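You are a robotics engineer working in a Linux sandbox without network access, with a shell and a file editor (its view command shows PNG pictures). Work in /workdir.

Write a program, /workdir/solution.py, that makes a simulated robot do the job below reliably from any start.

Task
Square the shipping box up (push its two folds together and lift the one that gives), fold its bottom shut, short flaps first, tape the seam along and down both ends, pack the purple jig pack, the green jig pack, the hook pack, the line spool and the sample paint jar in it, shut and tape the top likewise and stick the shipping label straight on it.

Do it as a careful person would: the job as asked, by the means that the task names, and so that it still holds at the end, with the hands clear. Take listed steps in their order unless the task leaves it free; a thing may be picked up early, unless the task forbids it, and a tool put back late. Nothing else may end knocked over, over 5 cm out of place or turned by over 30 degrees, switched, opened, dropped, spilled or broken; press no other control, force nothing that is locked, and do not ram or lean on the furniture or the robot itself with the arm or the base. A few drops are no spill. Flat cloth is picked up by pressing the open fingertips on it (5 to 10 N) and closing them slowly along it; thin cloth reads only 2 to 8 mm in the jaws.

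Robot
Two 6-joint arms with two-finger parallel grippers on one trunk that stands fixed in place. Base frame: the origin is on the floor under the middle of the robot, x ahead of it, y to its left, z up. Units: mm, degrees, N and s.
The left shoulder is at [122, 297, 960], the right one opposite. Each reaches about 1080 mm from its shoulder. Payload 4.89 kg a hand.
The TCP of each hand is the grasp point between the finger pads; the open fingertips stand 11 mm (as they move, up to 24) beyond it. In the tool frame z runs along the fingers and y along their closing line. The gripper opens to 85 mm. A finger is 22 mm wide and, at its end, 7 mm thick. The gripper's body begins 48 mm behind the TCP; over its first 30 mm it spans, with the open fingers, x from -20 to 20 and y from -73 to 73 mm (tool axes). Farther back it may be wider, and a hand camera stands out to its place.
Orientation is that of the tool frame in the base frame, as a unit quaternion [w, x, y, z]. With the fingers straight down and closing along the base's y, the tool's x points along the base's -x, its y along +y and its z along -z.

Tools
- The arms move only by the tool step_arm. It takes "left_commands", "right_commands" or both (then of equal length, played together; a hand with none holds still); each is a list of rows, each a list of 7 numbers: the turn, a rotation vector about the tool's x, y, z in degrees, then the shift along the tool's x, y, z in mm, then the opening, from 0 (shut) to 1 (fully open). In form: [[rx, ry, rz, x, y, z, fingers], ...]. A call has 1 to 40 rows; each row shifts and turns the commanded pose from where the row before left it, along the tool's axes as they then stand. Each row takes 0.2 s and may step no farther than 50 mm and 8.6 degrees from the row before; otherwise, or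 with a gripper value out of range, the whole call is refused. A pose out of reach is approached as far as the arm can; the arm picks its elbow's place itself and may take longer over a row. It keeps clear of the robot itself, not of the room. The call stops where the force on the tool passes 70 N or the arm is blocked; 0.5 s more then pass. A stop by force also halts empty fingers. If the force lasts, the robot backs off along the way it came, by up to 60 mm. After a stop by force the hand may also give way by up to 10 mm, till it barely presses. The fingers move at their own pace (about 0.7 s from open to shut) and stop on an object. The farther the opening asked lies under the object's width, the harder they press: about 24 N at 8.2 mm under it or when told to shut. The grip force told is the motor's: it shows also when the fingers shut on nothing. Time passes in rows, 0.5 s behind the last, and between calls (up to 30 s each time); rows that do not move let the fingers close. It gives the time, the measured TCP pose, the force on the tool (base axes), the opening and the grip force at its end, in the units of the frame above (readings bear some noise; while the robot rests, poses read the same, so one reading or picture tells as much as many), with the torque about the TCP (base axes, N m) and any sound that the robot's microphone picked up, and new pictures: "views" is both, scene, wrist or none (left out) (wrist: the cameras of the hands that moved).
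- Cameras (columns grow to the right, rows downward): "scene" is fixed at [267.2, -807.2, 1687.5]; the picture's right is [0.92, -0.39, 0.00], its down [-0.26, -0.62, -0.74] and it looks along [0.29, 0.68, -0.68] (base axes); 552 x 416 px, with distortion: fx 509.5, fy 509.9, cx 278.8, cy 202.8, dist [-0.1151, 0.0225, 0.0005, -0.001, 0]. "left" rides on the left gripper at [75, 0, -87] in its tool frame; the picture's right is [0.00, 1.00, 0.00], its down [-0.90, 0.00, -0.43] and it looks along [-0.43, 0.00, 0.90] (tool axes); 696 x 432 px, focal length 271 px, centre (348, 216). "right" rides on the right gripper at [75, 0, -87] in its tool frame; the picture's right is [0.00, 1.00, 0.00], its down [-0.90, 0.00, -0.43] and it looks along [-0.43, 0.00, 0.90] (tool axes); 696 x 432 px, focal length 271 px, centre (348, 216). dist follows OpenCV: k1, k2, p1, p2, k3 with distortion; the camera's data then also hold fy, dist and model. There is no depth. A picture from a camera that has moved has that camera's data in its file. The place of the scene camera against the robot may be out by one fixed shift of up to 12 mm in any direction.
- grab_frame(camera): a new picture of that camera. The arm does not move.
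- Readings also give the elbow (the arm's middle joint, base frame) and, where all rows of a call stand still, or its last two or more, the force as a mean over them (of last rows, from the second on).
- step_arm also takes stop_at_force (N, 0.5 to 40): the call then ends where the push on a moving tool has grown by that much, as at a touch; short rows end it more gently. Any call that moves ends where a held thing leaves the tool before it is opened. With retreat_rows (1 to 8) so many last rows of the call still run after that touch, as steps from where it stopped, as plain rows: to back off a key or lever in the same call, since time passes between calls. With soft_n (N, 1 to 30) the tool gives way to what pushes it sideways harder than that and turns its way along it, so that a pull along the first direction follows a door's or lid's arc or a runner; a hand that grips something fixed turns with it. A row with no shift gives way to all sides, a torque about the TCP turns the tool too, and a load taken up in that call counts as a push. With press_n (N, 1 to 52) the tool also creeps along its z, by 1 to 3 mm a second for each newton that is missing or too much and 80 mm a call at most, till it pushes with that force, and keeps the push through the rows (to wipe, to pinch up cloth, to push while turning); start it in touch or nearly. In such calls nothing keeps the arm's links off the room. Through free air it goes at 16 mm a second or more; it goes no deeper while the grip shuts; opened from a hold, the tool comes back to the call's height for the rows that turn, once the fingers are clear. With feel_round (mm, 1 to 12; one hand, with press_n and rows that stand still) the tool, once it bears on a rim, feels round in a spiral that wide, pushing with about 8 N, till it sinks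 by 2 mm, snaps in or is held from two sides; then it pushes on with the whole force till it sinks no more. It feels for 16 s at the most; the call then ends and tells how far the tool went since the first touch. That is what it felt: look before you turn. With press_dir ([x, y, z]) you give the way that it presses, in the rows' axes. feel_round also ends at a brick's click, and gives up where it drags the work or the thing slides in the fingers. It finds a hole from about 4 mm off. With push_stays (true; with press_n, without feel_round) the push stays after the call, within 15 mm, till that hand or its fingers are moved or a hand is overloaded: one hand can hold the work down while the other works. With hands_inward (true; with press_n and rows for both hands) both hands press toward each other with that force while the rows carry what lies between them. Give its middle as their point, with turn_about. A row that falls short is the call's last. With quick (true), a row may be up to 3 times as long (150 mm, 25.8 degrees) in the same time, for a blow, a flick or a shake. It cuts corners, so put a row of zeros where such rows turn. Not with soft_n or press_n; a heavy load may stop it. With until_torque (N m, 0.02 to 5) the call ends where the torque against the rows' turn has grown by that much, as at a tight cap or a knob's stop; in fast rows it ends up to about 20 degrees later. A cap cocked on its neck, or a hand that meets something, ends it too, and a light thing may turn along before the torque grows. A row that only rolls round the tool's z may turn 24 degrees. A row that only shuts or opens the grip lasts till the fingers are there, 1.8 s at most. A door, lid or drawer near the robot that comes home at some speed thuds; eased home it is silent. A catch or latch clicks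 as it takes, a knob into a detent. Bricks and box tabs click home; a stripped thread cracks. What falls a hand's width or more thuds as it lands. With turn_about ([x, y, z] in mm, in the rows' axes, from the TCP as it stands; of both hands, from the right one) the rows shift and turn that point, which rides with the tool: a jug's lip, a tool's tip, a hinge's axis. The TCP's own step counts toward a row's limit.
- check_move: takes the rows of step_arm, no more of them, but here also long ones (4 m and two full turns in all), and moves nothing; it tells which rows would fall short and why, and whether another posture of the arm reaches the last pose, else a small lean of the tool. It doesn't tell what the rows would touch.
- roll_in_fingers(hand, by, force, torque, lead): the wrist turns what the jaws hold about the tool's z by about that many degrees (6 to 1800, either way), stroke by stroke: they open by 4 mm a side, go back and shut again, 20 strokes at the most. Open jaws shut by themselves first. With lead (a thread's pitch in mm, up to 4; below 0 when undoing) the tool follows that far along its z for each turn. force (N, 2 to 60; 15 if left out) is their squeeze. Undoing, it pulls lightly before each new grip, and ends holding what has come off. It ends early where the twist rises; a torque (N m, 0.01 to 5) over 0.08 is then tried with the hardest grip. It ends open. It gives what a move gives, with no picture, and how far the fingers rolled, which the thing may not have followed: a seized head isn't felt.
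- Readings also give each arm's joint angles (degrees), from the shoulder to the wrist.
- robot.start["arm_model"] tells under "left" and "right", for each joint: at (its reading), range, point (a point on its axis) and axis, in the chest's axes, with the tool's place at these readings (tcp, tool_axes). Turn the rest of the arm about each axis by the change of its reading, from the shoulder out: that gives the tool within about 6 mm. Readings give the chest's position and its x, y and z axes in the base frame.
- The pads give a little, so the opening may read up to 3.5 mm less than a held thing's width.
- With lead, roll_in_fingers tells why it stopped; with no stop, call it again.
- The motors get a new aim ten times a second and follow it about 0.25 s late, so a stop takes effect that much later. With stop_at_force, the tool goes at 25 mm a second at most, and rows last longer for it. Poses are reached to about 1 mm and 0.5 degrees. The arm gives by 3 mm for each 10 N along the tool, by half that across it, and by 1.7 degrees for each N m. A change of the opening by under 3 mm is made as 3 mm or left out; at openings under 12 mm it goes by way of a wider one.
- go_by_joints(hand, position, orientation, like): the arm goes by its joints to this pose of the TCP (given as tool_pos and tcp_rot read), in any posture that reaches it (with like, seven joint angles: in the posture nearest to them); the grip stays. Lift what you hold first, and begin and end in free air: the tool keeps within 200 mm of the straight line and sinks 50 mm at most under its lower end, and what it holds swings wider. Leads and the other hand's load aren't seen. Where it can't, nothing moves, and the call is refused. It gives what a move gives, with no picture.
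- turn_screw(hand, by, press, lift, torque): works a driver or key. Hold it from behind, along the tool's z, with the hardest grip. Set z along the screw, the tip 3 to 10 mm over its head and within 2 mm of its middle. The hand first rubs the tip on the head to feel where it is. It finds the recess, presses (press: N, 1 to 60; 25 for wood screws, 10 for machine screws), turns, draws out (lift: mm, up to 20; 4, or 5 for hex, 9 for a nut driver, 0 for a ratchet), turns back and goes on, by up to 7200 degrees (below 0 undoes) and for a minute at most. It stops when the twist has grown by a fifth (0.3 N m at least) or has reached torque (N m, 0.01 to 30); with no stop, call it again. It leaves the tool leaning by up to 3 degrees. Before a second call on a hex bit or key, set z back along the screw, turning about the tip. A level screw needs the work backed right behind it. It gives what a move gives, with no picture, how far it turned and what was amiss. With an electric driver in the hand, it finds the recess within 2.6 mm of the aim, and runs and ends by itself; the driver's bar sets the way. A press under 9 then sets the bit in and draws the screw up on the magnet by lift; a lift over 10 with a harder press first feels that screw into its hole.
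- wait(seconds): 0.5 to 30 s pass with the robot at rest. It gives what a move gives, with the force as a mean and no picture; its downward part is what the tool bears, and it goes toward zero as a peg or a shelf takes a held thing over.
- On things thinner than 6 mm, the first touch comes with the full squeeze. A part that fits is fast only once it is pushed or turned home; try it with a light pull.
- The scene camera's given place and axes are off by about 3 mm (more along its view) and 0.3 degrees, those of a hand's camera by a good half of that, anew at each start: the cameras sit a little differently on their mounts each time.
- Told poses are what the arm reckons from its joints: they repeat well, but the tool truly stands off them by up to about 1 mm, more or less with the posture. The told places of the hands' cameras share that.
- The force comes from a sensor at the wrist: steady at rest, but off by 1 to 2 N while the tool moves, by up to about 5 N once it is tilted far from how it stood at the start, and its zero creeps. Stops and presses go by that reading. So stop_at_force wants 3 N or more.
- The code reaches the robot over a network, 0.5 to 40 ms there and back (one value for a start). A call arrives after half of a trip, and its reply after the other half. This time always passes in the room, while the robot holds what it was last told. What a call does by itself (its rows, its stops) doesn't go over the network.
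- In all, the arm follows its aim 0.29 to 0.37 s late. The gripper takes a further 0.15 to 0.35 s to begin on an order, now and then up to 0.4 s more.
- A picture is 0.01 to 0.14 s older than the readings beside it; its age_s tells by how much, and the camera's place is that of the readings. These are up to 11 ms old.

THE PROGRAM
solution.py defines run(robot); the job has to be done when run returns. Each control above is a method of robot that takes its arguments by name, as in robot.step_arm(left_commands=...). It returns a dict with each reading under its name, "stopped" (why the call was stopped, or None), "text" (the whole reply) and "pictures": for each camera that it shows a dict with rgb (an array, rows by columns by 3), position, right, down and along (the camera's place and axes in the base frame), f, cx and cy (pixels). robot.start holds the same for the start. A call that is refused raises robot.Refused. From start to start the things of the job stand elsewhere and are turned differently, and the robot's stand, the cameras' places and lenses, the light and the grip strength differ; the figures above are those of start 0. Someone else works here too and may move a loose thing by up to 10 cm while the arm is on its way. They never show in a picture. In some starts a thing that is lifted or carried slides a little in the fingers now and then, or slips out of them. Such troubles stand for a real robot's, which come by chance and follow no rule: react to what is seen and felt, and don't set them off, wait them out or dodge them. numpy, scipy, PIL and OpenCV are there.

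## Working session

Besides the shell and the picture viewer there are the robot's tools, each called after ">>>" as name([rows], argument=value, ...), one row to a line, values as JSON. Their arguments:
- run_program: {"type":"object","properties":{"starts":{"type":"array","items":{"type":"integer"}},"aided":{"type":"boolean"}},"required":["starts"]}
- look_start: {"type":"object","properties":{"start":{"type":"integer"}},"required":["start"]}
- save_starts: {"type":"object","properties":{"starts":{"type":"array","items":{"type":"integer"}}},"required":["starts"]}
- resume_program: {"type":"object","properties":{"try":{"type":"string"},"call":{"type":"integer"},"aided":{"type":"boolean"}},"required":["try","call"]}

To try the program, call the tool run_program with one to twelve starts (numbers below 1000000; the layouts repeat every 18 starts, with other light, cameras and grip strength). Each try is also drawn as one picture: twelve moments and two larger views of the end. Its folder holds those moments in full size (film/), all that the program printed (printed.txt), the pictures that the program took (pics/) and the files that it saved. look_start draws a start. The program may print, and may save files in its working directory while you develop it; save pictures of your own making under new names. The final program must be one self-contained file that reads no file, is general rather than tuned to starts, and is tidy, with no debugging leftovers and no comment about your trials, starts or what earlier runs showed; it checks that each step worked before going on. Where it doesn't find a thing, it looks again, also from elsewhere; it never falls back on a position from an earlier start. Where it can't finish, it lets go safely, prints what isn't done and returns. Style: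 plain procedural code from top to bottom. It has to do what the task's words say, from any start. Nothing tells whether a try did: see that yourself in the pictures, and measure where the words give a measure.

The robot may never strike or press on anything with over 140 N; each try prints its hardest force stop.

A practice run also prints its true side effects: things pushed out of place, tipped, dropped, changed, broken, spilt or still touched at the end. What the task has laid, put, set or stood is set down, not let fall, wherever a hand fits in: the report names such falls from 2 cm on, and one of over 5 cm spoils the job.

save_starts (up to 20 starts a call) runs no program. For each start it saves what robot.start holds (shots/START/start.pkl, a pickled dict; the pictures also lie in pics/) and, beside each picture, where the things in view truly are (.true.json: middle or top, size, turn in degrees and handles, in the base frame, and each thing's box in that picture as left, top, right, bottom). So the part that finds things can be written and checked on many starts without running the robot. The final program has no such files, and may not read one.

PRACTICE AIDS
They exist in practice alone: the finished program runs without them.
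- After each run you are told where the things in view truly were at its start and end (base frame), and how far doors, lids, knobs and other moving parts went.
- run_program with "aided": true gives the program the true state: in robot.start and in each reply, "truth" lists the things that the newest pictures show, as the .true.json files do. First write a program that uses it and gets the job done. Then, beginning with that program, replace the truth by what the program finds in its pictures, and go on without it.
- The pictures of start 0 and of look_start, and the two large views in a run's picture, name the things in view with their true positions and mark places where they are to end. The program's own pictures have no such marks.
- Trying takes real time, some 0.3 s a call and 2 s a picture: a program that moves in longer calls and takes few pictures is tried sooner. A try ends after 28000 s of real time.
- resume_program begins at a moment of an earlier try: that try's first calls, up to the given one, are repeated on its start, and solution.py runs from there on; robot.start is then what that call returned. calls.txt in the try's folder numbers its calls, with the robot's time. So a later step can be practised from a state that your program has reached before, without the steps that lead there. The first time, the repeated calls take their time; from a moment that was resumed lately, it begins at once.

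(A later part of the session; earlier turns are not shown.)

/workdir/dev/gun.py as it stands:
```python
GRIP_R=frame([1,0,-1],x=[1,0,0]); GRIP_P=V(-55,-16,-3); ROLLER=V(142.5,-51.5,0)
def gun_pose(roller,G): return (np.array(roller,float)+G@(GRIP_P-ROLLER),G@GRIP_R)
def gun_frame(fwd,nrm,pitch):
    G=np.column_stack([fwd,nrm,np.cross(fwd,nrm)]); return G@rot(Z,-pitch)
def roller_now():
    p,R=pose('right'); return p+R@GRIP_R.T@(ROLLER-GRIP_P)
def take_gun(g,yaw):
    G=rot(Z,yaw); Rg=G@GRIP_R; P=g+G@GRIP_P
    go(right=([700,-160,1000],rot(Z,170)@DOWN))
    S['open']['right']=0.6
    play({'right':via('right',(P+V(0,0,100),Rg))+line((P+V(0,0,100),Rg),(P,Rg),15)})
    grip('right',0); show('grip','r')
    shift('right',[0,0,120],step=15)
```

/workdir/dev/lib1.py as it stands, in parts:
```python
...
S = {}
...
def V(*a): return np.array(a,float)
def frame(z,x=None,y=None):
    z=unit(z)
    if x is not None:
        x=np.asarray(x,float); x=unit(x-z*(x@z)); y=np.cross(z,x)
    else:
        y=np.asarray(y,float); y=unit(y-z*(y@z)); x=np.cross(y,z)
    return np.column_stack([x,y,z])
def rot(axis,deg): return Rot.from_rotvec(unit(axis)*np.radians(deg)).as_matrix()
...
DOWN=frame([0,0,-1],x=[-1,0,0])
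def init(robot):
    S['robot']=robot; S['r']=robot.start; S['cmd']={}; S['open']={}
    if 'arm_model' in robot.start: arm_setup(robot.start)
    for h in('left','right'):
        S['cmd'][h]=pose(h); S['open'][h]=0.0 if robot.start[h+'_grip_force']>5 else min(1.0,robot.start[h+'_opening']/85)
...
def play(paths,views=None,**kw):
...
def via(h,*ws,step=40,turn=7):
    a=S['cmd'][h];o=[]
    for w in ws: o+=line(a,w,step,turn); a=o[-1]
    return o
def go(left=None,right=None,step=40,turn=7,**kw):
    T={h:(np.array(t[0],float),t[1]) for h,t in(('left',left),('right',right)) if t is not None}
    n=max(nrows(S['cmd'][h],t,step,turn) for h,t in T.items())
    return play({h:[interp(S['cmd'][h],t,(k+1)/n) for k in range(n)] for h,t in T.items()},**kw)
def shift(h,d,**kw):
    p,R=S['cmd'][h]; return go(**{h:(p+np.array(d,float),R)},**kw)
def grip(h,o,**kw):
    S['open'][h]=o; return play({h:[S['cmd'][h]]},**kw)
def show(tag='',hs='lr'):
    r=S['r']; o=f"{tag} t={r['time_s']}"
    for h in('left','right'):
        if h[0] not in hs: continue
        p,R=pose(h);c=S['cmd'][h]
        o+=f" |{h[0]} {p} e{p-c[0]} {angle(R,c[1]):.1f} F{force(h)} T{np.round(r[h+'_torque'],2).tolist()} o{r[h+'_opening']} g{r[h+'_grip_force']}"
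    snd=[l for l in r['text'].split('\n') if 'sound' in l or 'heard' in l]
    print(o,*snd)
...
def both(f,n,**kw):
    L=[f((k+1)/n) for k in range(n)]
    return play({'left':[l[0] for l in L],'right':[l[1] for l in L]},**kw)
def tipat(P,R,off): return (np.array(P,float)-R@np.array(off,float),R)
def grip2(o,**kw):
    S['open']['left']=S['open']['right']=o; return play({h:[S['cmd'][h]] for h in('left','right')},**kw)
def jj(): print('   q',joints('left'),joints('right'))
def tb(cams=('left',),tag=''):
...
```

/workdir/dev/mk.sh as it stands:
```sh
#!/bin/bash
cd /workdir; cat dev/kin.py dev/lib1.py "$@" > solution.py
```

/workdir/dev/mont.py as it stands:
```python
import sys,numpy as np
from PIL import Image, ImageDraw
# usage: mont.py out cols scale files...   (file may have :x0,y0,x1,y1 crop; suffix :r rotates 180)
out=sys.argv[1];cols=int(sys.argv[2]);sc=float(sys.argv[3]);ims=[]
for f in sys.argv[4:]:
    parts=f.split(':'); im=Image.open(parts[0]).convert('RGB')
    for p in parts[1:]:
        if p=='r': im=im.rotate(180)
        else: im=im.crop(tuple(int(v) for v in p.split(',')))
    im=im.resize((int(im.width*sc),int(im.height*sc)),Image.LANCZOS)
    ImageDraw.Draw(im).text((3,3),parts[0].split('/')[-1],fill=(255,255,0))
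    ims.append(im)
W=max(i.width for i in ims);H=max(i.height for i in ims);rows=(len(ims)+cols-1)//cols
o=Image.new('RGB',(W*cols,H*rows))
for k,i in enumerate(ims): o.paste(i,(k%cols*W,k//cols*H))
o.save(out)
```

>>> resume_program(try="018_start0", call=33)

```text
start 0: the program ran to its end; ended at 57 s after 25 calls; force stops 0; side effects: none; picture: runs/020_start0/film.png
truly, at the start (base frame, mm): shipping box middle [774.0, 290.0, 742.0], turned -90.0 degrees; jig pack middle [697.0, 589.0, 754.0], turned 168.0 degrees; shipping box inside top [734.0, 290.0, 833.0], turned -90.0 degrees; jig pack middle [698.0, 499.0, 754.0], turned -4.0 degrees; hook pack middle [681.0, -78.0, 752.0], turned -58.0 degrees; line spool middle [656.0, -291.0, 752.0], turned 163.0 degrees; sample paint jar middle [837.0, 708.0, 767.0], turned 7.0 degrees; shipping label middle [909.0, 542.0, 815.0], turned -121.0 degrees; shipping box left bottom flap middle [687.0, 320.0, 749.0], turned to 0.0 degrees (shut 90.0, open 0.0); shipping box front bottom flap middle [683.0, 290.0, 742.0], turned to 0.0 degrees (shut 90.0, open 0.0); shipping box back bottom flap middle [683.0, 110.0, 752.0], turned to 0.0 degrees (shut 90.0, open 0.0); shipping box right bottom flap middle [687.0, 80.0, 745.0], turned to -0.0 degrees (shut 90.0, open 0.0); shipping box left wall middle [774.0, 320.0, 749.0], turned to 2.0 degrees (shut 90.0, open 0.0); label feeder middle [924.0, 533.0, 777.0], turned -121.0 degrees; shipping box right wall middle [774.0, 80.0, 745.0], turned to 2.0 degrees (shut 90.0, open 0.0); shipping box back wall middle [774.0, 110.0, 752.0], turned to 178.0 degrees (shut 90.0, open 0.0)
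truly, at the end (base frame, mm): shipping box middle [746.0, 163.0, 742.0], turned -90.0 degrees; jig pack middle [697.0, 589.0, 754.0], turned 168.0 degrees; shipping box inside top [706.0, 163.0, 833.0], turned -90.0 degrees; jig pack middle [698.0, 499.0, 754.0], turned -4.0 degrees; hook pack middle [681.0, -78.0, 752.0], turned -58.0 degrees; line spool middle [656.0, -291.0, 752.0], turned 163.0 degrees; sample paint jar middle [837.0, 708.0, 767.0], turned 7.0 degrees; shipping label middle [909.0, 542.0, 815.0], turned -121.0 degrees; shipping box right bottom flap middle [658.0, 9.0, 827.0], turned to 0.4 degrees (shut 90.0, open 0.0); shipping box left bottom flap middle [658.0, 252.0, 828.0], turned to -0.0 degrees (shut 90.0, open 0.0); shipping box back bottom flap middle [654.0, 98.0, 913.0], turned to 0.4 degrees (shut 90.0, open 0.0); shipping box left wall middle [746.0, 252.0, 828.0], turned to 68.6 degrees (shut 90.0, open 0.0); shipping box front bottom flap middle [654.0, 163.0, 742.0], turned to 0.7 degrees (shut 90.0, open 0.0); shipping box right wall middle [746.0, 9.0, 827.0], turned to 68.6 degrees (shut 90.0, open 0.0); shipping box back wall middle [746.0, 98.0, 913.0], turned to 111.4 degrees (shut 90.0, open 0.0); shipping box left top flap middle [833.0, 252.0, 828.0], turned to 0.0 degrees (shut 90.0, open 0.0)
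truly, parts that move: shipping box left bottom flap turns from 90 (shut) to 0 (open) degrees: 0 at the start, 0 to 0 on the way, -0 at the end; shipping box front bottom flap turns from 90 (shut) to 0 (open) degrees: 0 at the start, 0 to 0.7 on the way, 0.7 at the end; shipping box back bottom flap turns from 90 (shut) to 0 (open) degrees: 0 at the start, 0 to 0.4 on the way, 0.4 at the end; shipping box right bottom flap turns from 90 (shut) to 0 (open) degrees: -0 at the start, -0 to 0.4 on the way, 0.4 at the end; shipping box left wall turns from 90 (shut) to 0 (open) degrees: 2 at the start, 2 to 79.5 on the way, 68.6 at the end; shipping box right wall turns from 90 (shut) to 0 (open) degrees: 2 at the start, 2 to 79.5 on the way, 68.6 at the end; shipping box back wall turns from 90 (shut) to 0 (open) degrees: 178 at the start, 100.5 to 178 on the way, 111.4 at the end; shipping box right top flap turns from 90 (shut) to 0 (open) degrees: -0 at the start, -0 to -0 on the way, -0 at the end
-1 0 ['l[1, 2, 3]joint 4 at its end (1 :8/9', 'l[1, 2, 3]joint 4 at its end (1 :3/3', 'ok']
-1 15 ['ok', 'ok', 'ok']
-1 30 ['ok', 'ok', 'ok']
-1 45 ['l[6]the arm is stretched:3/1', 'ok', 'ok']
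1 0 ['l[1, 2, 3, 4, 5, 6]joint 4 at its end (1 :15/38', 'l[1, 2, 3, 4, 5, 6]joint 4 at its end (1 :9/27', 'l[1, 2, 3, 4, 5, 6]joint 6 at its end (1 :1/5']
1 15 ['l[1, 2, 3, 4, 5, 6]joint 6 at its end (1 :3/4', 'l[1, 2, 3, 4, 5, 6]joint 6 at its end (1 :3/4', 'l[1, 2, 3, 4, 5, 6]joint 6 at its end (1 :3/4']
1 30 ['l[1, 2, 3, 4, 5, 6]joint 6 at its end (1 :2/4', 'l[1, 2, 3, 4, 5, 6]joint 6 at its end (1 :2/4', 'l[1, 2, 3, 4, 5, 6]joint 6 at its end (1 :2/4']
1 45 ['l[1, 2, 3, 4, 5, 6]joint 6 at its end (1 :2/4', 'l[1, 2, 3, 4, 5, 6]joint 6 at its end (1 :2/4', 'l[1, 2, 3, 4, 5, 6]joint 6 at its end (1 :2/4']
```

```bash
cd /workdir; cat > dev/e16.py <<'E'
def flapR(th,tilt,up=-1):
    t=np.radians(th); d=V(0,-np.cos(t),np.sin(t)); a=np.radians(tilt)
    return frame(X*np.cos(a)-d*np.sin(a),x=d*up)
def run(robot):
    init(robot); S['open']['left']=0
    yb=42
    def fp(th,x=628,r=90):
        t=np.radians(th); return (V(x,yb-r*np.cos(t),743+r*np.sin(t)),flapR(th,0))
    play({'right':[fp(t) for t in np.arange(85,135,4.8)]}); S['r']=robot.wait(seconds=20)
    play({'right':[fp(t) for t in np.arange(130,89,-5)]}); tb(tag='sq')
    RL=flapR(90,15); S['open']['left']=0.5
    play({'left':via('left',(V(560,286,880),RL),(V(565,286,850),RL),(V(628,286,833),RL))}); grip('left',0); show('grip')
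    L0,R0=S['cmd']['left'],S['cmd']['right']
    def f(s):
        a=np.radians(90*s); p=V(628+(745-628)*s*s,0,740+255*np.sin(a)+93*np.cos(a)+min(12,60*s)); Q=rot(Y,90*s)
        return (p+V(0,286,0),Q@L0[1]),(p+V(0,42,0),Q@R0[1])
    both(f,18); tb(tag='up')
    go(left=(S['cmd']['left'][0]-12*Z,S['cmd']['left'][1]),right=(S['cmd']['right'][0]-12*Z,S['cmd']['right'][1]),step=4); tb(tag='down')
    grip2(0.5); tb(tag='open')
    go(left=(V(745,340,1060),rot(X,-20)@DOWN),right=(V(745,-10,1060),rot(X,20)@DOWN),views='both'); tb([None])
E
dev/mk.sh dev/e16.py
```

```text
(no output)
```

>>> resume_program(try="018_start0", call=32, aided=true)

```text
start 0: the program ran to its end; ended at 94 s after 13 calls; force stops 0; side effects: none; picture: runs/021_start0/film.png
truly, at the start (base frame, mm): shipping box middle [774.0, 290.0, 742.0], turned -90.0 degrees; jig pack middle [697.0, 589.0, 754.0], turned 168.0 degrees; shipping box inside top [734.0, 290.0, 833.0], turned -90.0 degrees; jig pack middle [698.0, 499.0, 754.0], turned -4.0 degrees; hook pack middle [681.0, -78.0, 752.0], turned -58.0 degrees; line spool middle [656.0, -291.0, 752.0], turned 163.0 degrees; sample paint jar middle [837.0, 708.0, 767.0], turned 7.0 degrees; shipping label middle [909.0, 542.0, 815.0], turned -121.0 degrees; shipping box left bottom flap middle [687.0, 320.0, 749.0], turned to 0.0 degrees (shut 90.0, open 0.0); shipping box front bottom flap middle [683.0, 290.0, 742.0], turned to 0.0 degrees (shut 90.0, open 0.0); shipping box back bottom flap middle [683.0, 110.0, 752.0], turned to 0.0 degrees (shut 90.0, open 0.0); shipping box right bottom flap middle [687.0, 80.0, 745.0], turned to -0.0 degrees (shut 90.0, open 0.0); shipping box left wall middle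 [774.0, 320.0, 749.0], turned to 2.0 degrees (shut 90.0, open 0.0); label feeder middle [924.0, 533.0, 777.0], turned -121.0 degrees; shipping box right wall middle [774.0, 80.0, 745.0], turned to 2.0 degrees (shut 90.0, open 0.0); shipping box back wall middle [774.0, 110.0, 752.0], turned to 178.0 degrees (shut 90.0, open 0.0)
truly, at the end (base frame, mm): shipping box middle [652.0, 164.0, 876.0], turned -89.0 degrees; jig pack middle [697.0, 589.0, 754.0], turned 168.0 degrees; shipping box inside top [744.0, 166.0, 916.0], turned -89.0 degrees; jig pack middle [698.0, 499.0, 754.0], turned -4.0 degrees; hook pack middle [681.0, -78.0, 752.0], turned -58.0 degrees; line spool middle [656.0, -291.0, 752.0], turned 163.0 degrees; sample paint jar middle [837.0, 708.0, 767.0], turned 7.0 degrees; shipping label middle [909.0, 542.0, 815.0], turned -121.0 degrees; shipping box left bottom flap middle [742.0, 288.0, 964.0], turned to -1.5 degrees (shut 90.0, open 0.0); shipping box right bottom flap middle [746.0, 42.0, 964.0], turned to -1.2 degrees (shut 90.0, open 0.0); shipping box left wall middle [742.0, 287.0, 876.0], turned to 89.2 degrees (shut 90.0, open 0.0); shipping box right wall middle [747.0, 43.0, 876.0], turned to 89.2 degrees (shut 90.0, open 0.0); shipping box back bottom flap middle [835.0, 165.0, 968.0], turned to 1.4 degrees (shut 90.0, open 0.0); shipping box front bottom flap middle [653.0, 164.0, 968.0], turned to 0.7 degrees (shut 90.0, open 0.0); shipping box back wall middle [836.0, 165.0, 876.0], turned to 90.8 degrees (shut 90.0, open 0.0); shipping box left top flap middle [742.0, 287.0, 789.0], turned to 0.0 degrees (shut 90.0, open 0.0)
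truly, parts that move: shipping box left bottom flap turns from 90 (shut) to 0 (open) degrees: 0 at the start, -1.5 to 0 on the way, -1.5 at the end; shipping box front bottom flap turns from 90 (shut) to 0 (open) degrees: 0 at the start, 0 to 0.7 on the way, 0.7 at the end; shipping box back bottom flap turns from 90 (shut) to 0 (open) degrees: 0 at the start, 0 to 1.6 on the way, 1.4 at the end; shipping box right bottom flap turns from 90 (shut) to 0 (open) degrees: -0 at the start, -1.2 to 1.2 on the way, -1.2 at the end; shipping box left wall turns from 90 (shut) to 0 (open) degrees: 2 at the start, 2 to 132.8 on the way, 89.2 at the end; shipping box right wall turns from 90 (shut) to 0 (open) degrees: 2 at the start, 2 to 132.8 on the way, 89.2 at the end; shipping box back wall turns from 90 (shut) to 0 (open) degrees: 178 at the start, 47.2 to 178 on the way, 90.8 at the end; shipping box right top flap turns from 90 (shut) to 0 (open) degrees: -0 at the start, -0 to -0 on the way, -0 at the end
sq t=79.9 lF[0, 0, 0] rF[1, 1, -2] box[746, 164, 743]y-89t0 th:90
grip t=85.1 |l [627.1 285.5 833.7] e[-0.9 -0.5  0.7] 0.2 F[ 3.3  0.  -4.1] T[-0.27, -0.46, 0.23] o3.5 g19.5 |r [628.   42.2 833.5] e[0.  0.2 0.5] 0.1 F[ 1.8  0.9 -1.2] T[0.07, -0.13, -0.21] o3.5 g19.9
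up t=89.4 lF[-1, 1, 1] rF[-1, -1, -1] box[653, 164, 891]y-90t91 th:90
down t=90.7 lF[-1, 2, 2] rF[-1, 0, 2] box[654, 164, 880]y-90t91 th:90
open t=92.2 lF[-1, 0, 2] rF[0, 0, 0] box[652, 163, 876]y-89t90 th:90
 t=93.7 lF[0, 0, 0] rF[0, 0, -1] box[652, 164, 876]y-89t90 th:89
```

```bash
cd /workdir; tail -2 runs/021_start0/calls.txt; cat > dev/e17.py <<'E'
def run(robot):
    init(robot); S['open']['left']=S['open']['right']=0
    C=V(744,165,918)
    def sp(s,a,r=62,out=0,tilt=20):
        t=np.radians(a); R=rot(X,-s*tilt)@DOWN
        P=C+s*122*Y+r*(Z*np.cos(t)-s*Y*np.sin(t))+(2+out)*(s*Y*np.cos(t)+Z*np.sin(t))
        return tipat(P,R,(0,-s*7,24))
    def pair(*a,**k): return sp(1,*a,**k),sp(-1,*a,**k)
    def g(*a,step=30,**k): l,r=pair(*a,**k); go(left=l,right=r,step=step)
    g(0,110,20); g(0,62,15); g(0,62,0)
    last=0
    for top,hold in((90,0),(130,0),(130,20)):
        both(lambda f:pair(last+(top-last)*f,tilt=20-20*f*(top>90)),14); tb(tag=top)
        if hold: S['r']=robot.wait(seconds=hold)
        last=top-80
        both(lambda f:pair(top+(last-top)*f),14); tb(tag='back')
    go(left=(V(745,340,1060),rot(X,-20)@DOWN),right=(V(745,-10,1060),rot(X,20)@DOWN),views='wrist'); tb([None])
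E
dev/mk.sh dev/e17.py
```

```text
44 92.2 s grab_frame
45 93.7 s step_arm
```

>>> resume_program(try="021_start0", call=45, aided=true)

```text
start 0: the program crashed; ended at 108 s after 10 calls; force stops 0; side effects: wo carton left bottom is still touched; wo carton right bottom is still touched; wo carton front bottom is still touched; picture: runs/022_start0/film.png
truly, at the start (base frame, mm): shipping box middle [774.0, 290.0, 742.0], turned -90.0 degrees; jig pack middle [697.0, 589.0, 754.0], turned 168.0 degrees; shipping box inside top [734.0, 290.0, 833.0], turned -90.0 degrees; jig pack middle [698.0, 499.0, 754.0], turned -4.0 degrees; hook pack middle [681.0, -78.0, 752.0], turned -58.0 degrees; line spool middle [656.0, -291.0, 752.0], turned 163.0 degrees; sample paint jar middle [837.0, 708.0, 767.0], turned 7.0 degrees; shipping label middle [909.0, 542.0, 815.0], turned -121.0 degrees; shipping box left bottom flap middle [687.0, 320.0, 749.0], turned to 0.0 degrees (shut 90.0, open 0.0); shipping box front bottom flap middle [683.0, 290.0, 742.0], turned to 0.0 degrees (shut 90.0, open 0.0); shipping box back bottom flap middle [683.0, 110.0, 752.0], turned to 0.0 degrees (shut 90.0, open 0.0); shipping box right bottom flap middle [687.0, 80.0, 745.0], turned to -0.0 degrees (shut 90.0, open 0.0); shipping box left wall middle [774.0, 320.0, 749.0], turned to 2.0 degrees (shut 90.0, open 0.0); label feeder middle [924.0, 533.0, 777.0], turned -121.0 degrees; shipping box right wall middle [774.0, 80.0, 745.0], turned to 2.0 degrees (shut 90.0, open 0.0); shipping box back wall middle [774.0, 110.0, 752.0], turned to 178.0 degrees (shut 90.0, open 0.0)
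truly, at the end (base frame, mm): shipping box middle [651.0, 165.0, 876.0], turned -89.0 degrees; jig pack middle [697.0, 589.0, 754.0], turned 168.0 degrees; shipping box inside top [743.0, 167.0, 916.0], turned -89.0 degrees; jig pack middle [698.0, 499.0, 754.0], turned -4.0 degrees; hook pack middle [681.0, -78.0, 752.0], turned -58.0 degrees; line spool middle [656.0, -291.0, 752.0], turned 163.0 degrees; sample paint jar middle [837.0, 708.0, 767.0], turned 7.0 degrees; shipping label middle [909.0, 542.0, 815.0], turned -121.0 degrees; shipping box left bottom flap middle [741.0, 254.0, 886.0], turned to 134.5 degrees (shut 90.0, open 0.0); shipping box right bottom flap middle [746.0, 76.0, 886.0], turned to 134.7 degrees (shut 90.0, open 0.0); shipping box right wall middle [746.0, 43.0, 876.0], turned to 88.8 degrees (shut 90.0, open 0.0); shipping box left wall middle [741.0, 287.0, 876.0], turned to 88.8 degrees (shut 90.0, open 0.0); shipping box back wall middle [835.0, 165.0, 876.0], turned to 91.2 degrees (shut 90.0, open 0.0); shipping box right top flap middle [745.0, 43.0, 789.0], turned to -0.0 degrees (shut 90.0, open 0.0); shipping box left top flap middle [741.0, 287.0, 789.0], turned to 0.0 degrees (shut 90.0, open 0.0); shipping box back bottom flap middle [834.0, 165.0, 968.0], turned to 1.4 degrees (shut 90.0, open 0.0)
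truly, parts that move: shipping box left bottom flap turns from 90 (shut) to 0 (open) degrees: 0 at the start, -1.5 to 134.5 on the way, 134.5 at the end; shipping box front bottom flap turns from 90 (shut) to 0 (open) degrees: 0 at the start, 0 to 0.7 on the way, 0.7 at the end; shipping box back bottom flap turns from 90 (shut) to 0 (open) degrees: 0 at the start, 0 to 1.6 on the way, 1.4 at the end; shipping box right bottom flap turns from 90 (shut) to 0 (open) degrees: -0 at the start, -1.2 to 134.7 on the way, 134.7 at the end; shipping box left wall turns from 90 (shut) to 0 (open) degrees: 2 at the start, 2 to 132.8 on the way, 88.8 at the end; shipping box right wall turns from 90 (shut) to 0 (open) degrees: 2 at the start, 2 to 132.8 on the way, 88.8 at the end; shipping box back wall turns from 90 (shut) to 0 (open) degrees: 178 at the start, 47.2 to 178 on the way, 91.2 at the end; shipping box right top flap turns from 90 (shut) to 0 (open) degrees: -0 at the start, -0 to -0 on the way, -0 at the end
90 t=100.7 lF[-1, -2, 4] rF[-1, 0, 4] box[652, 164, 876]y-89t90 th:89 lB:90 rB:90
back t=104.2 lF[-1, -1, 0] rF[0, -1, 0] box[652, 164, 876]y-89t90 th:89 lB:45 rB:45
130 t=107.7 lF[-2, -2, 5] rF[2, 1, 6] box[651, 165, 876]y-89t90 th:89 lB:134 rB:135
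Traceback (most recent call last):
  File "solution.py", line 189, in run
    both(lambda f:pair(top+(last-top)*f),14); tb(tag='back')
    ~~~~^^^^^^^^^^^^^^^^^^^^^^^^^^^^^^^^^^^^
  File "solution.py", line 141, in both
    return play({'left':[l[0] for l in L],'right':[l[1] for l in L]},**kw)
  File "solution.py", line 80, in play
    S['r']=r=S['robot'].step_arm(**args,**kw)
             ~~~~~~~~~~~~~~~~~~~^^^^^^^^^^^^^
Refused: row 1 steps farther than a row can; nothing moved
```

```bash
cd /workdir; tail -2 runs/022_start0/calls.txt; cat > dev/e18.py <<'E'
def run(robot):
    init(robot); S['open']['left']=S['open']['right']=0
    C=V(744,165,918)
    def sp(s,a,r=62,out=0,tilt=20):
        t=np.radians(a); R=rot(X,-s*tilt)@DOWN
        P=C+s*122*Y+r*(Z*np.cos(t)-s*Y*np.sin(t))+(2+out)*(s*Y*np.cos(t)+Z*np.sin(t))
        return tipat(P,R,(0,-s*7,24))
    def pair(*a,**k): return sp(1,*a,**k),sp(-1,*a,**k)
    def g(*a,step=30,**k): l,r=pair(*a,**k); go(left=l,right=r,step=step)
    g(0,110,20); g(0,62,15); g(0,62,0)
    both(lambda f:pair(130*f,tilt=20-20*f),18); S['r']=robot.wait(seconds=8)
    both(lambda f:pair(130-70*f,tilt=20*f),10); tb(tag='back')
    go(left=(V(745,290,1060),rot(X,-20)@DOWN),right=(V(700,-100,1060),rot(X,20)@DOWN))
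    R=rot(Z,90)@DOWN; S['open']['left']=0.5
    play({'left':via('left',(V(652,164,1060),R),(V(652,164,995),R))}); grip('left',0); show('g','l')
    play({'left':[(V(744,165-85*f,996)+rot(Z,-90*f)@V(-92,0,0),rot(Z,-90*f)@R) for f in np.arange(1,19)/18]}); grip('left',0.5); shift('left',[0,0,70]); tb(tag='yaw',cams=['left','scene'])
E
dev/mk.sh dev/e18.py
```

```text
53 107.7 s step_arm
54 107.7 s grab_frame
```

>>> resume_program(try="021_start0", call=45, aided=true)

```text
start 0: the program ran to its end; ended at 127 s after 15 calls; force stops 0; side effects: none; picture: runs/023_start0/film.png
truly, at the start (base frame, mm): shipping box middle [774.0, 290.0, 742.0], turned -90.0 degrees; jig pack middle [697.0, 589.0, 754.0], turned 168.0 degrees; shipping box inside top [734.0, 290.0, 833.0], turned -90.0 degrees; jig pack middle [698.0, 499.0, 754.0], turned -4.0 degrees; hook pack middle [681.0, -78.0, 752.0], turned -58.0 degrees; line spool middle [656.0, -291.0, 752.0], turned 163.0 degrees; sample paint jar middle [837.0, 708.0, 767.0], turned 7.0 degrees; shipping label middle [909.0, 542.0, 815.0], turned -121.0 degrees; shipping box left bottom flap middle [687.0, 320.0, 749.0], turned to 0.0 degrees (shut 90.0, open 0.0); shipping box front bottom flap middle [683.0, 290.0, 742.0], turned to 0.0 degrees (shut 90.0, open 0.0); shipping box back bottom flap middle [683.0, 110.0, 752.0], turned to 0.0 degrees (shut 90.0, open 0.0); shipping box right bottom flap middle [687.0, 80.0, 745.0], turned to -0.0 degrees (shut 90.0, open 0.0); shipping box left wall middle [774.0, 320.0, 749.0], turned to 2.0 degrees (shut 90.0, open 0.0); label feeder middle [924.0, 533.0, 777.0], turned -121.0 degrees; shipping box right wall middle [774.0, 80.0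, 745.0], turned to 2.0 degrees (shut 90.0, open 0.0); shipping box back wall middle [774.0, 110.0, 752.0], turned to 178.0 degrees (shut 90.0, open 0.0)
truly, at the end (base frame, mm): shipping box middle [746.0, 171.0, 876.0], turned -180.0 degrees; jig pack middle [697.0, 589.0, 754.0], turned 168.0 degrees; shipping box inside top [747.0, 79.0, 916.0], turned -180.0 degrees; jig pack middle [698.0, 499.0, 754.0], turned -4.0 degrees; hook pack middle [681.0, -78.0, 752.0], turned -58.0 degrees; line spool middle [656.0, -291.0, 752.0], turned 163.0 degrees; sample paint jar middle [837.0, 708.0, 767.0], turned 7.0 degrees; shipping label middle [909.0, 542.0, 815.0], turned -121.0 degrees; shipping box front bottom flap middle [746.0, 171.0, 968.0], turned to -0.5 degrees (shut 90.0, open 0.0); shipping box back bottom flap middle [749.0, -12.0, 968.0], turned to 1.4 degrees (shut 90.0, open 0.0); shipping box right bottom flap middle [671.0, 79.0, 925.0], turned to 81.2 degrees (shut 90.0, open 0.0); shipping box left bottom flap middle [824.0, 79.0, 925.0], turned to 81.3 degrees (shut 90.0, open 0.0); shipping box back wall middle [749.0, -13.0, 876.0], turned to 89.7 degrees (shut 90.0, open 0.0); shipping box right wall middle [625.0, 78.0, 876.0], turned to 90.3 degrees (shut 90.0, open 0.0); shipping box left wall middle [869.0, 80.0, 876.0], turned to 90.3 degrees (shut 90.0, open 0.0); shipping box front top flap middle [746.0, 170.0, 785.0], turned to 1.2 degrees (shut 90.0, open 0.0)
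truly, parts that move: shipping box left bottom flap turns from 90 (shut) to 0 (open) degrees: 0 at the start, -1.5 to 135.1 on the way, 81.3 at the end; shipping box front bottom flap turns from 90 (shut) to 0 (open) degrees: 0 at the start, -1.5 to 0.7 on the way, -0.5 at the end; shipping box back bottom flap turns from 90 (shut) to 0 (open) degrees: 0 at the start, 0 to 1.4 on the way, 1.4 at the end; shipping box right bottom flap turns from 90 (shut) to 0 (open) degrees: -0 at the start, -1.2 to 134.8 on the way, 81.2 at the end; shipping box left wall turns from 90 (shut) to 0 (open) degrees: 2 at the start, 2 to 90.3 on the way, 90.3 at the end; shipping box right wall turns from 90 (shut) to 0 (open) degrees: 2 at the start, 2 to 90.3 on the way, 90.3 at the end; shipping box back wall turns from 90 (shut) to 0 (open) degrees: 178 at the start, 89.7 to 178 on the way, 89.7 at the end; shipping box left top flap turns from 90 (shut) to 0 (open) degrees: 0 at the start, 0 to 0 on the way, 0 at the end
back t=112.9 lF[0, 0, 0] rF[-1, 0, -1] box[652, 165, 876]y-89t90 th:89 lB:81 rB:81
g t=120.3 |l [652.4 163.2 996. ] e[ 0.4 -0.8  1. ] 0.3 F[-0.6  0.2  0.5] T[-0.01, -0.09, 0.06] o3.5 g19.5
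yaw t=127.2 lF[0, 0, 0] rF[-1, -1, 0] box[746, 171, 876]y-180t90 th:90 lB:81 rB:81
```

```bash
cd /workdir; tail -1 runs/023_start0/calls.txt; cat > dev/e19.py <<'E'
def run(robot):
    init(robot); S['open']['left']=S['open']['right']=0
    C=V(747,79,922)
    def LR(e): return frame([0,-np.cos(np.radians(e)),-np.sin(np.radians(e))],x=Z)
    def on(s,a,r,out,x): 
        t=np.radians(a); return C+V(x,s*92,0)+r*(Z*np.cos(t)-s*Y*np.sin(t))+(2+out)*(s*Y*np.cos(t)+Z*np.sin(t))
    def pair(a,r=62,out=0):
        return tipat(on(1,a,r,out,-40),LR(30),(-11,0,24)),tipat(on(-1,a,r-10,out,0),rot(X,35)@DOWN,(0,7,24))
    l,r=pair(0,62,40); play({'left':via('left',(l[0]+V(0,0,80),l[1]),l),'right':via('right',(r[0]+V(0,0,80),r[1]),r)})
    l,r=pair(0); go(left=l,right=r,step=15)
    both(lambda f:pair(90*f),18); tb(tag='90')
    l=S['cmd']['left']; go(left=(l[0]+V(0,-36,0),l[1]),step=4); tb(tag='slid')
    shift('right',[0,-30,80],step=10); tb(tag='right off',cams=['right'])
    take_gun(V(933,-153,769),-5); show('gun','r')
    go(right=gun_pose([880,-60,960],gun_frame(X,Z,50)),step=25,views='both'); tb([None]); jj()
E
dev/mk.sh dev/gun.py dev/e19.py
```

```text
60 127.2 s grab_frame
```

>>> resume_program(try="023_start0", call=60, aided=true)

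```text
start 0: the program ran to its end; ended at 156 s after 13 calls; force stops 1, the hardest at 80 N; side effects: none; picture: runs/024_start0/film.png
truly, at the start (base frame, mm): shipping box middle [774.0, 290.0, 742.0], turned -90.0 degrees; jig pack middle [697.0, 589.0, 754.0], turned 168.0 degrees; shipping box inside top [734.0, 290.0, 833.0], turned -90.0 degrees; jig pack middle [698.0, 499.0, 754.0], turned -4.0 degrees; hook pack middle [681.0, -78.0, 752.0], turned -58.0 degrees; line spool middle [656.0, -291.0, 752.0], turned 163.0 degrees; sample paint jar middle [837.0, 708.0, 767.0], turned 7.0 degrees; shipping label middle [909.0, 542.0, 815.0], turned -121.0 degrees; shipping box left bottom flap middle [687.0, 320.0, 749.0], turned to 0.0 degrees (shut 90.0, open 0.0); shipping box front bottom flap middle [683.0, 290.0, 742.0], turned to 0.0 degrees (shut 90.0, open 0.0); shipping box back bottom flap middle [683.0, 110.0, 752.0], turned to 0.0 degrees (shut 90.0, open 0.0); shipping box right bottom flap middle [687.0, 80.0, 745.0], turned to -0.0 degrees (shut 90.0, open 0.0); shipping box left wall middle [774.0, 320.0, 749.0], turned to 2.0 degrees (shut 90.0, open 0.0); label feeder middle [924.0, 533.0, 777.0], turned -121.0 degrees; shipping box right wall middle [774.0, 80.0, 745.0], turned to 2.0 degrees (shut 90.0, open 0.0); shipping box back wall middle [774.0, 110.0, 752.0], turned to 178.0 degrees (shut 90.0, open 0.0)
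truly, at the end (base frame, mm): shipping box middle [745.0, 117.0, 876.0], turned -170.0 degrees; jig pack middle [697.0, 589.0, 754.0], turned 168.0 degrees; shipping box inside top [761.0, 26.0, 916.0], turned -170.0 degrees; jig pack middle [698.0, 499.0, 754.0], turned -4.0 degrees; hook pack middle [685.0, -121.0, 752.0], turned -70.0 degrees; line spool middle [656.0, -291.0, 752.0], turned 163.0 degrees; sample paint jar middle [837.0, 708.0, 767.0], turned 7.0 degrees; shipping label middle [909.0, 542.0, 815.0], turned -121.0 degrees; shipping box front bottom flap middle [746.0, 110.0, 967.0], turned to 8.4 degrees (shut 90.0, open 0.0); shipping box back bottom flap middle [773.0, -59.0, 967.0], turned to 7.3 degrees (shut 90.0, open 0.0); shipping box back wall middle [774.0, -65.0, 876.0], turned to 91.2 degrees (shut 90.0, open 0.0); shipping box right bottom flap middle [684.0, 12.0, 925.0], turned to 81.3 degrees (shut 90.0, open 0.0); shipping box left bottom flap middle [834.0, 40.0, 924.0], turned to 82.2 degrees (shut 90.0, open 0.0); shipping box right wall middle [639.0, 4.0, 876.0], turned to 88.8 degrees (shut 90.0, open 0.0); shipping box left wall middle [879.0, 47.0, 876.0], turned to 88.8 degrees (shut 90.0, open 0.0); shipping box back top flap middle [773.0, -63.0, 785.0], turned to 1.8 degrees (shut 90.0, open 0.0)
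truly, parts that move: shipping box left bottom flap turns from 90 (shut) to 0 (open) degrees: 0 at the start, -1.5 to 135.1 on the way, 82.2 at the end; shipping box front bottom flap turns from 90 (shut) to 0 (open) degrees: 0 at the start, -1.5 to 22.5 on the way, 8.4 at the end; shipping box back bottom flap turns from 90 (shut) to 0 (open) degrees: 0 at the start, 0 to 21.8 on the way, 7.3 at the end; shipping box right bottom flap turns from 90 (shut) to 0 (open) degrees: -0 at the start, -1.2 to 134.8 on the way, 81.3 at the end; shipping box left wall turns from 90 (shut) to 0 (open) degrees: 2 at the start, 2 to 90.3 on the way, 88.8 at the end; shipping box right wall turns from 90 (shut) to 0 (open) degrees: 2 at the start, 2 to 90.3 on the way, 88.8 at the end; shipping box back wall turns from 90 (shut) to 0 (open) degrees: 178 at the start, 89.7 to 178 on the way, 91.2 at the end; shipping box left top flap turns from 90 (shut) to 0 (open) degrees: 0 at the start, 0 to 0 on the way, 0 at the end
STOP stopped in row 12 (left hand): the force on the tool passed its limit at 80 N (the readings are from after the stop); the commanded pose is now the measured one
90 t=135.5 lF[-1, 6, 2] rF[-1, -7, 1] box[746, 166, 876]y-177t90 bB:17 bT:2 th:90 fB:18 lB:82 rB:82
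slid t=138.0 lF[-8, 32, 5] rF[6, -32, -2] box[744, 152, 881]y-175t91 bB:22 bT:5 th:90 fB:22 lB:84 rB:83
right off t=140.5 lF[1, 0, -1] rF[0, -1, -1] box[745, 117, 876]y-170t90 bB:7 th:89 fB:8 lB:82 rB:81
RESYNC right 3.5 time_s: 146.2
grip t=151.8 |r [ 877.  -165.5  766.3] e[ 0.2 -1.4  0.3] 0.3 F[ 1.3  1.1 -0.1] T[-0.13, 0.21, -0.06] o23.7 g23.2
gun t=154.1 |r [ 877.4 -165.4  886.2] e[ 0.6 -1.3  0.2] 0.2 F[ 0.9  0.6 -4.7] T[-0.11, 0.33, -0.13] o23.7 g23.5
STOP stopped in row 5 (right hand): the held thing left the tool; the commanded pose is now the measured one
 t=155.6 lF[0, 0, -1] rF[1, 0, -1] box[745, 117, 876]y-170t90 bB:7 bT:2 th:89 fB:8 lB:82 rB:81
   q [ -4.9  28.6  92.6 113.4  29.4  80.4] [  10.    38.7   81.8  156.9   87.6 -145. ]
```

```bash
cd /workdir; ls runs/024_start0/film runs/024_start0/pics | tr '\n' ' '; f=runs/024_start0; python3 dev/mont.py /tmp/m.png 2 0.9 $f/film/10* $f/film/11* $f/pics/073_right.png $f/pics/073_left.png; grep -h -o '"name": "red tape gun[^}]*' $f/pics/*.json | tail -3
```

```text
runs/024_start0/film: 00_92s.png 01_97s.png 02_110s.png 03_119s.png 04_126s.png 05_127s.png 06_127s.png 07_136s.png 08_146s.png 09_154s.png 10_156s.png 11_156s.png  runs/024_start0/pics: 081_scene.json 081_scene.png 086_left.json 086_left.png 088_left.json 088_left.png 090_right.json 090_right.png 097_right.json 097_right.png 097_scene.json 097_scene.png Traceback (most recent call last):
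  File "/workdir/dev/mont.py", line 6, in <module>
    parts=f.split(':'); im=Image.open(parts[0]).convert('RGB')
                           ~~~~~~~~~~^^^^^^^^^^
    fp = builtins.open(filename, "rb")
FileNotFoundError: [Errno 2] No such file or directory: 'runs/024_start0/pics/073_right.png'
```

View /tmp/m.png

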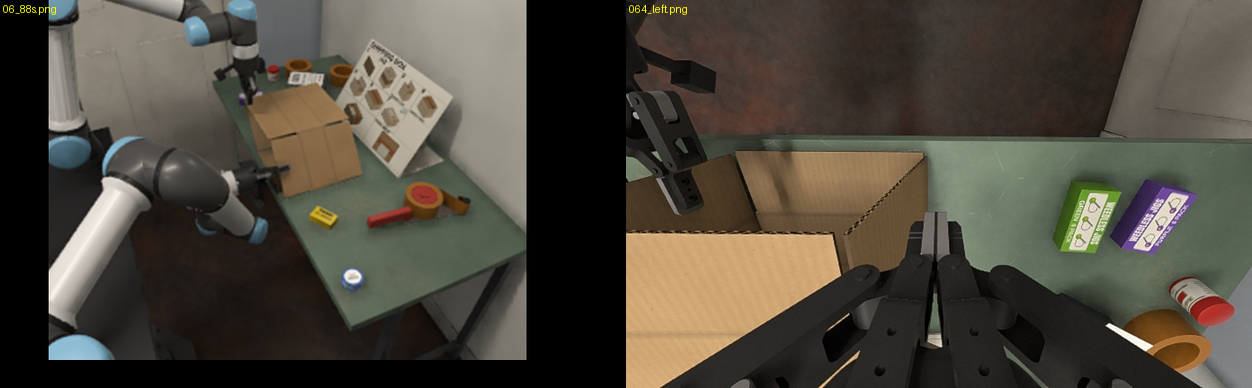

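```bash
cd /workdir; f=runs/024_start0; python3 dev/mont.py /tmp/m.png 2 1 $f/film/09*:150,50,480,330 $f/pics/097_scene.png:180,50,552,380
```

```text
Traceback (most recent call last):
  File "/workdir/dev/mont.py", line 6, in <module>
    parts=f.split(':'); im=Image.open(parts[0]).convert('RGB')
                           ~~~~~~~~~~^^^^^^^^^^
FileNotFoundError: [Errno 2] No such file or directory: 'runs/024_start0/film/09*'
```

View /tmp/m.png

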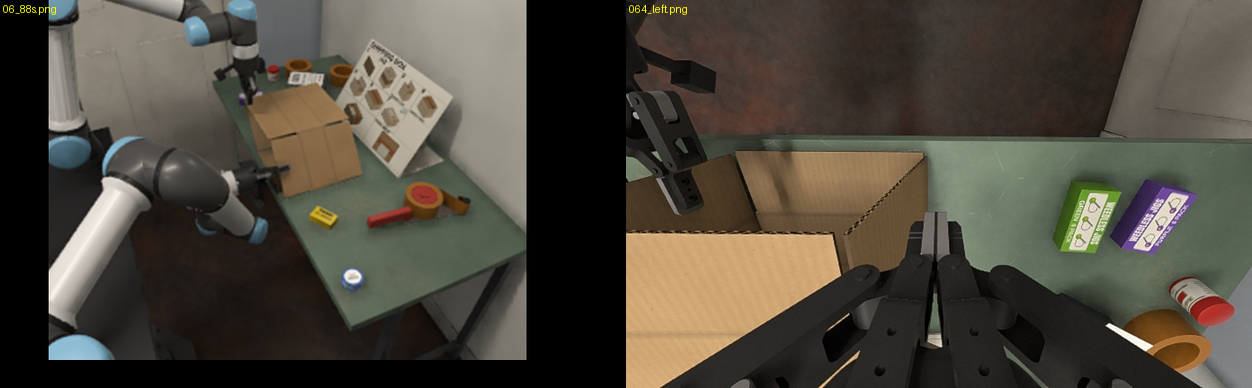

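```bash
cd /workdir; sed -i 's/parts=f.split(.:.); im=Image.open(parts\[0\])/import glob; parts=f.split(":"); parts[0]=sorted(glob.glob(parts[0]))[-1]; im=Image.open(parts[0])/' dev/mont.py; rm /tmp/m.png; f=runs/024_start0; python3 dev/mont.py /tmp/m.png 2 1 "$f/film/09*:150,50,480,330" $f/pics/097_scene.png:180,50,552,380 && echo ok
```

```text
ok
```

View /tmp/m.png

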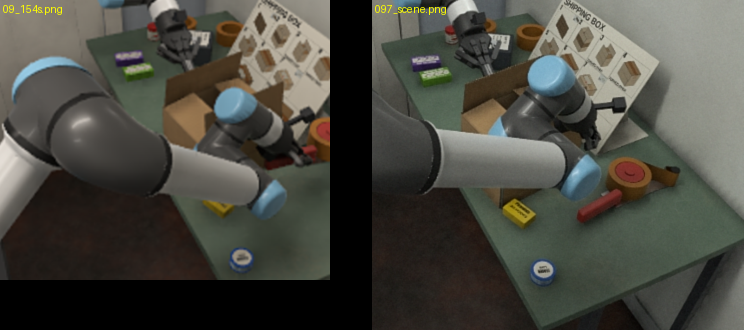

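```bash
cd /workdir; cat > dev/e19.py <<'E'
def run(robot):
    init(robot); S['open']['left']=0;S['open']['right']=1
    C=V(747,79,922)
    def LR(e): return frame([0,-np.cos(np.radians(e)),-np.sin(np.radians(e))],x=Z)
    def on(s,a,r,out,x): 
        t=np.radians(a); return C+V(x,s*92,0)+r*(Z*np.cos(t)-s*Y*np.sin(t))+(2+out)*(s*Y*np.cos(t)+Z*np.sin(t))
    def pair(a,r=62,out=0):
        return tipat(on(1,a,r,out,-40),LR(30),(-11,0,24)),tipat(on(-1,a,r-10,out,0),rot(X,35)@DOWN,(0,7,24))
    RH=rot(Z,90)@DOWN
    l,r=pair(0,62,40); play({'left':via('left',(l[0]+V(0,0,80),l[1]),l),'right':via('right',(V(747,0,1050),RH),(V(747,40,1010),RH),(V(747,40,960),RH))})
    go(left=pair(0)[0],right=(V(747,40,926),RH),step=10); tb(tag='hold')
    play({'left':[pair(a)[0] for a in np.arange(5,92,5)]}); tb(tag='A')
    play({'right':via('right',(V(747,40,1040),RH))}); S['open']['right']=0
    l,r=pair(0,62,40); play({'right':via('right',(r[0]+V(0,0,70),r[1]),r,pair(0)[1])}); tb(tag='A2')
    play({'right':[pair(a)[1] for a in np.arange(5,92,5)]}); tb(tag='B')
    l=S['cmd']['left']; go(left=(l[0]+V(0,-38,0),l[1]),step=4); tb(tag='slid')
    shift('right',[0,-30,80],step=10); tb(tag='right off',cams=['right'])
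E
dev/mk.sh dev/gun.py dev/e19.py
```

```text
(no output)
```

>>> resume_program(try="023_start0", call=60, aided=true)

```text
start 0: the program ran to its end; ended at 151 s after 14 calls; force stops 1, the hardest at 75 N; side effects: wo carton front bottom is still touched; picture: runs/025_start0/film.png
truly, at the start (base frame, mm): shipping box middle [774.0, 290.0, 742.0], turned -90.0 degrees; jig pack middle [697.0, 589.0, 754.0], turned 168.0 degrees; shipping box inside top [734.0, 290.0, 833.0], turned -90.0 degrees; jig pack middle [698.0, 499.0, 754.0], turned -4.0 degrees; hook pack middle [681.0, -78.0, 752.0], turned -58.0 degrees; line spool middle [656.0, -291.0, 752.0], turned 163.0 degrees; sample paint jar middle [837.0, 708.0, 767.0], turned 7.0 degrees; shipping label middle [909.0, 542.0, 815.0], turned -121.0 degrees; shipping box left bottom flap middle [687.0, 320.0, 749.0], turned to 0.0 degrees (shut 90.0, open 0.0); shipping box front bottom flap middle [683.0, 290.0, 742.0], turned to 0.0 degrees (shut 90.0, open 0.0); shipping box back bottom flap middle [683.0, 110.0, 752.0], turned to 0.0 degrees (shut 90.0, open 0.0); shipping box right bottom flap middle [687.0, 80.0, 745.0], turned to -0.0 degrees (shut 90.0, open 0.0); shipping box left wall middle [774.0, 320.0, 749.0], turned to 2.0 degrees (shut 90.0, open 0.0); label feeder middle [924.0, 533.0, 777.0], turned -121.0 degrees; shipping box right wall middle [774.0, 80.0, 745.0], turned to 2.0 degrees (shut 90.0, open 0.0); shipping box back wall middle [774.0, 110.0, 752.0], turned to 178.0 degrees (shut 90.0, open 0.0)
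truly, at the end (base frame, mm): shipping box middle [744.0, 83.0, 876.0], turned -164.0 degrees; jig pack middle [697.0, 589.0, 754.0], turned 168.0 degrees; shipping box inside top [769.0, -5.0, 916.0], turned -164.0 degrees; jig pack middle [698.0, 499.0, 754.0], turned -4.0 degrees; hook pack middle [689.0, -159.0, 752.0], turned -74.0 degrees; line spool middle [656.0, -291.0, 752.0], turned 163.0 degrees; sample paint jar middle [837.0, 708.0, 767.0], turned 7.0 degrees; shipping label middle [909.0, 542.0, 815.0], turned -121.0 degrees; shipping box front bottom flap middle [746.0, 75.0, 967.0], turned to 10.9 degrees (shut 90.0, open 0.0); shipping box right bottom flap middle [694.0, -27.0, 925.0], turned to 81.2 degrees (shut 90.0, open 0.0); shipping box back bottom flap middle [790.0, -89.0, 967.0], turned to 7.0 degrees (shut 90.0, open 0.0); shipping box left bottom flap middle [841.0, 16.0, 924.0], turned to 82.5 degrees (shut 90.0, open 0.0); shipping box right wall middle [651.0, -39.0, 876.0], turned to 89.1 degrees (shut 90.0, open 0.0); shipping box front top flap middle [744.0, 83.0, 785.0], turned to -0.4 degrees (shut 90.0, open 0.0); shipping box right top flap middle [651.0, -39.0, 789.0], turned to -0.0 degrees (shut 90.0, open 0.0); shipping box back wall middle [792.0, -94.0, 876.0], turned to 90.9 degrees (shut 90.0, open 0.0)
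truly, parts that move: shipping box left bottom flap turns from 90 (shut) to 0 (open) degrees: 0 at the start, 0 to 94.2 on the way, 82.5 at the end; shipping box front bottom flap turns from 90 (shut) to 0 (open) degrees: 0 at the start, -0.5 to 15.5 on the way, 10.9 at the end; shipping box back bottom flap turns from 90 (shut) to 0 (open) degrees: 0 at the start, 0 to 22 on the way, 7 at the end; shipping box right bottom flap turns from 90 (shut) to 0 (open) degrees: -0 at the start, -0 to 94 on the way, 81.2 at the end; shipping box left wall turns from 90 (shut) to 0 (open) degrees: 2 at the start, 2 to 90.3 on the way, 87.9 at the end; shipping box right wall turns from 90 (shut) to 0 (open) degrees: 2 at the start, 2 to 90.3 on the way, 89.1 at the end; shipping box back wall turns from 90 (shut) to 0 (open) degrees: 178 at the start, 89.7 to 178 on the way, 90.9 at the end; shipping box front top flap turns from 90 (shut) to 0 (open) degrees: 1.2 at the start, -3.7 to 11.3 on the way, -0.4 at the end
hold t=132.9 lF[1, 1, -1] rF[0, -1, 2] box[745, 168, 877]y-178t90 th:90 fB:4 lB:94 rB:94
A t=137.2 lF[0, 3, 2] rF[0, -1, 4] box[744, 109, 876]y-170t90 bT:3 th:88 fB:13 fT:-4 lB:93 rB:93
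A2 t=142.6 lF[1, 0, -1] rF[-14, -5, 34] box[742, 100, 876]y-169t90 bB:18 th:90 fB:11 lB:83 rB:82
STOP stopped in row 13 (right hand): the force on the tool passed its limit at 75 N (the readings are from after the stop); the commanded pose is now the measured one
B t=145.6 lF[0, 2, 2] rF[0, -4, 10] box[743, 121, 875]y-168t90 bB:22 bT:-3 th:90 fB:15 fT:11 lB:84 rB:83
slid t=148.3 lF[1, 0, -2] rF[-1, -1, 0] box[744, 83, 876]y-164t90 bB:7 th:89 fB:11 lB:82 rB:81
right off t=150.8 lF[1, 0, -2] rF[0, -1, 0] box[744, 83, 876]y-164t90 bB:7 th:89 fB:11 lB:82 rB:81
```

```bash
cd /workdir; cat > dev/e19.py <<'E'
def run(robot):
    init(robot); S['open']['left']=1;S['open']['right']=0.5
    C=V(747,79,922)
    def LR(e): return frame([0,-np.cos(np.radians(e)),-np.sin(np.radians(e))],x=Z)
    def on(s,a,r,out,x): 
        t=np.radians(a); return C+V(x,s*92,0)+r*(Z*np.cos(t)-s*Y*np.sin(t))+(2+out)*(s*Y*np.cos(t)+Z*np.sin(t))
    def B(a,r=62,out=0): return tipat(on(1,a,r,out,-40),LR(30),(-11,0,24))
    RA=frame([1,0,-0.2],x=-Z)
    def A(a,x=-118): return (on(-1,a,74,-2,x),rot(X,-a)@RA)
    RH=rot(Z,90)@DOWN
    play({'left':via('left',(V(747,125,1060),RH),(V(747,125,960),RH)),'right':via('right',(V(540,-30,1030),RA),A(0,-180))})
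    go(left=(V(747,125,926),RH),right=A(0),step=10); grip('right',0); tb(tag='hold'); show()
    play({'right':[A(a) for a in np.arange(5,76,5)]}); tb(tag='A')
    play({'left':via('left',(V(747,125,1040),RH))}); S['open']['left']=0
    l=B(0,62,40); play({'left':via('left',(l[0]+V(0,0,70),l[1]),l,B(0))}); tb(tag='A2')
    play({'left':[B(a) for a in np.arange(5,91,5)]}); tb(tag='B')
E
dev/mk.sh dev/gun.py dev/e19.py
```

```text
(no output)
```

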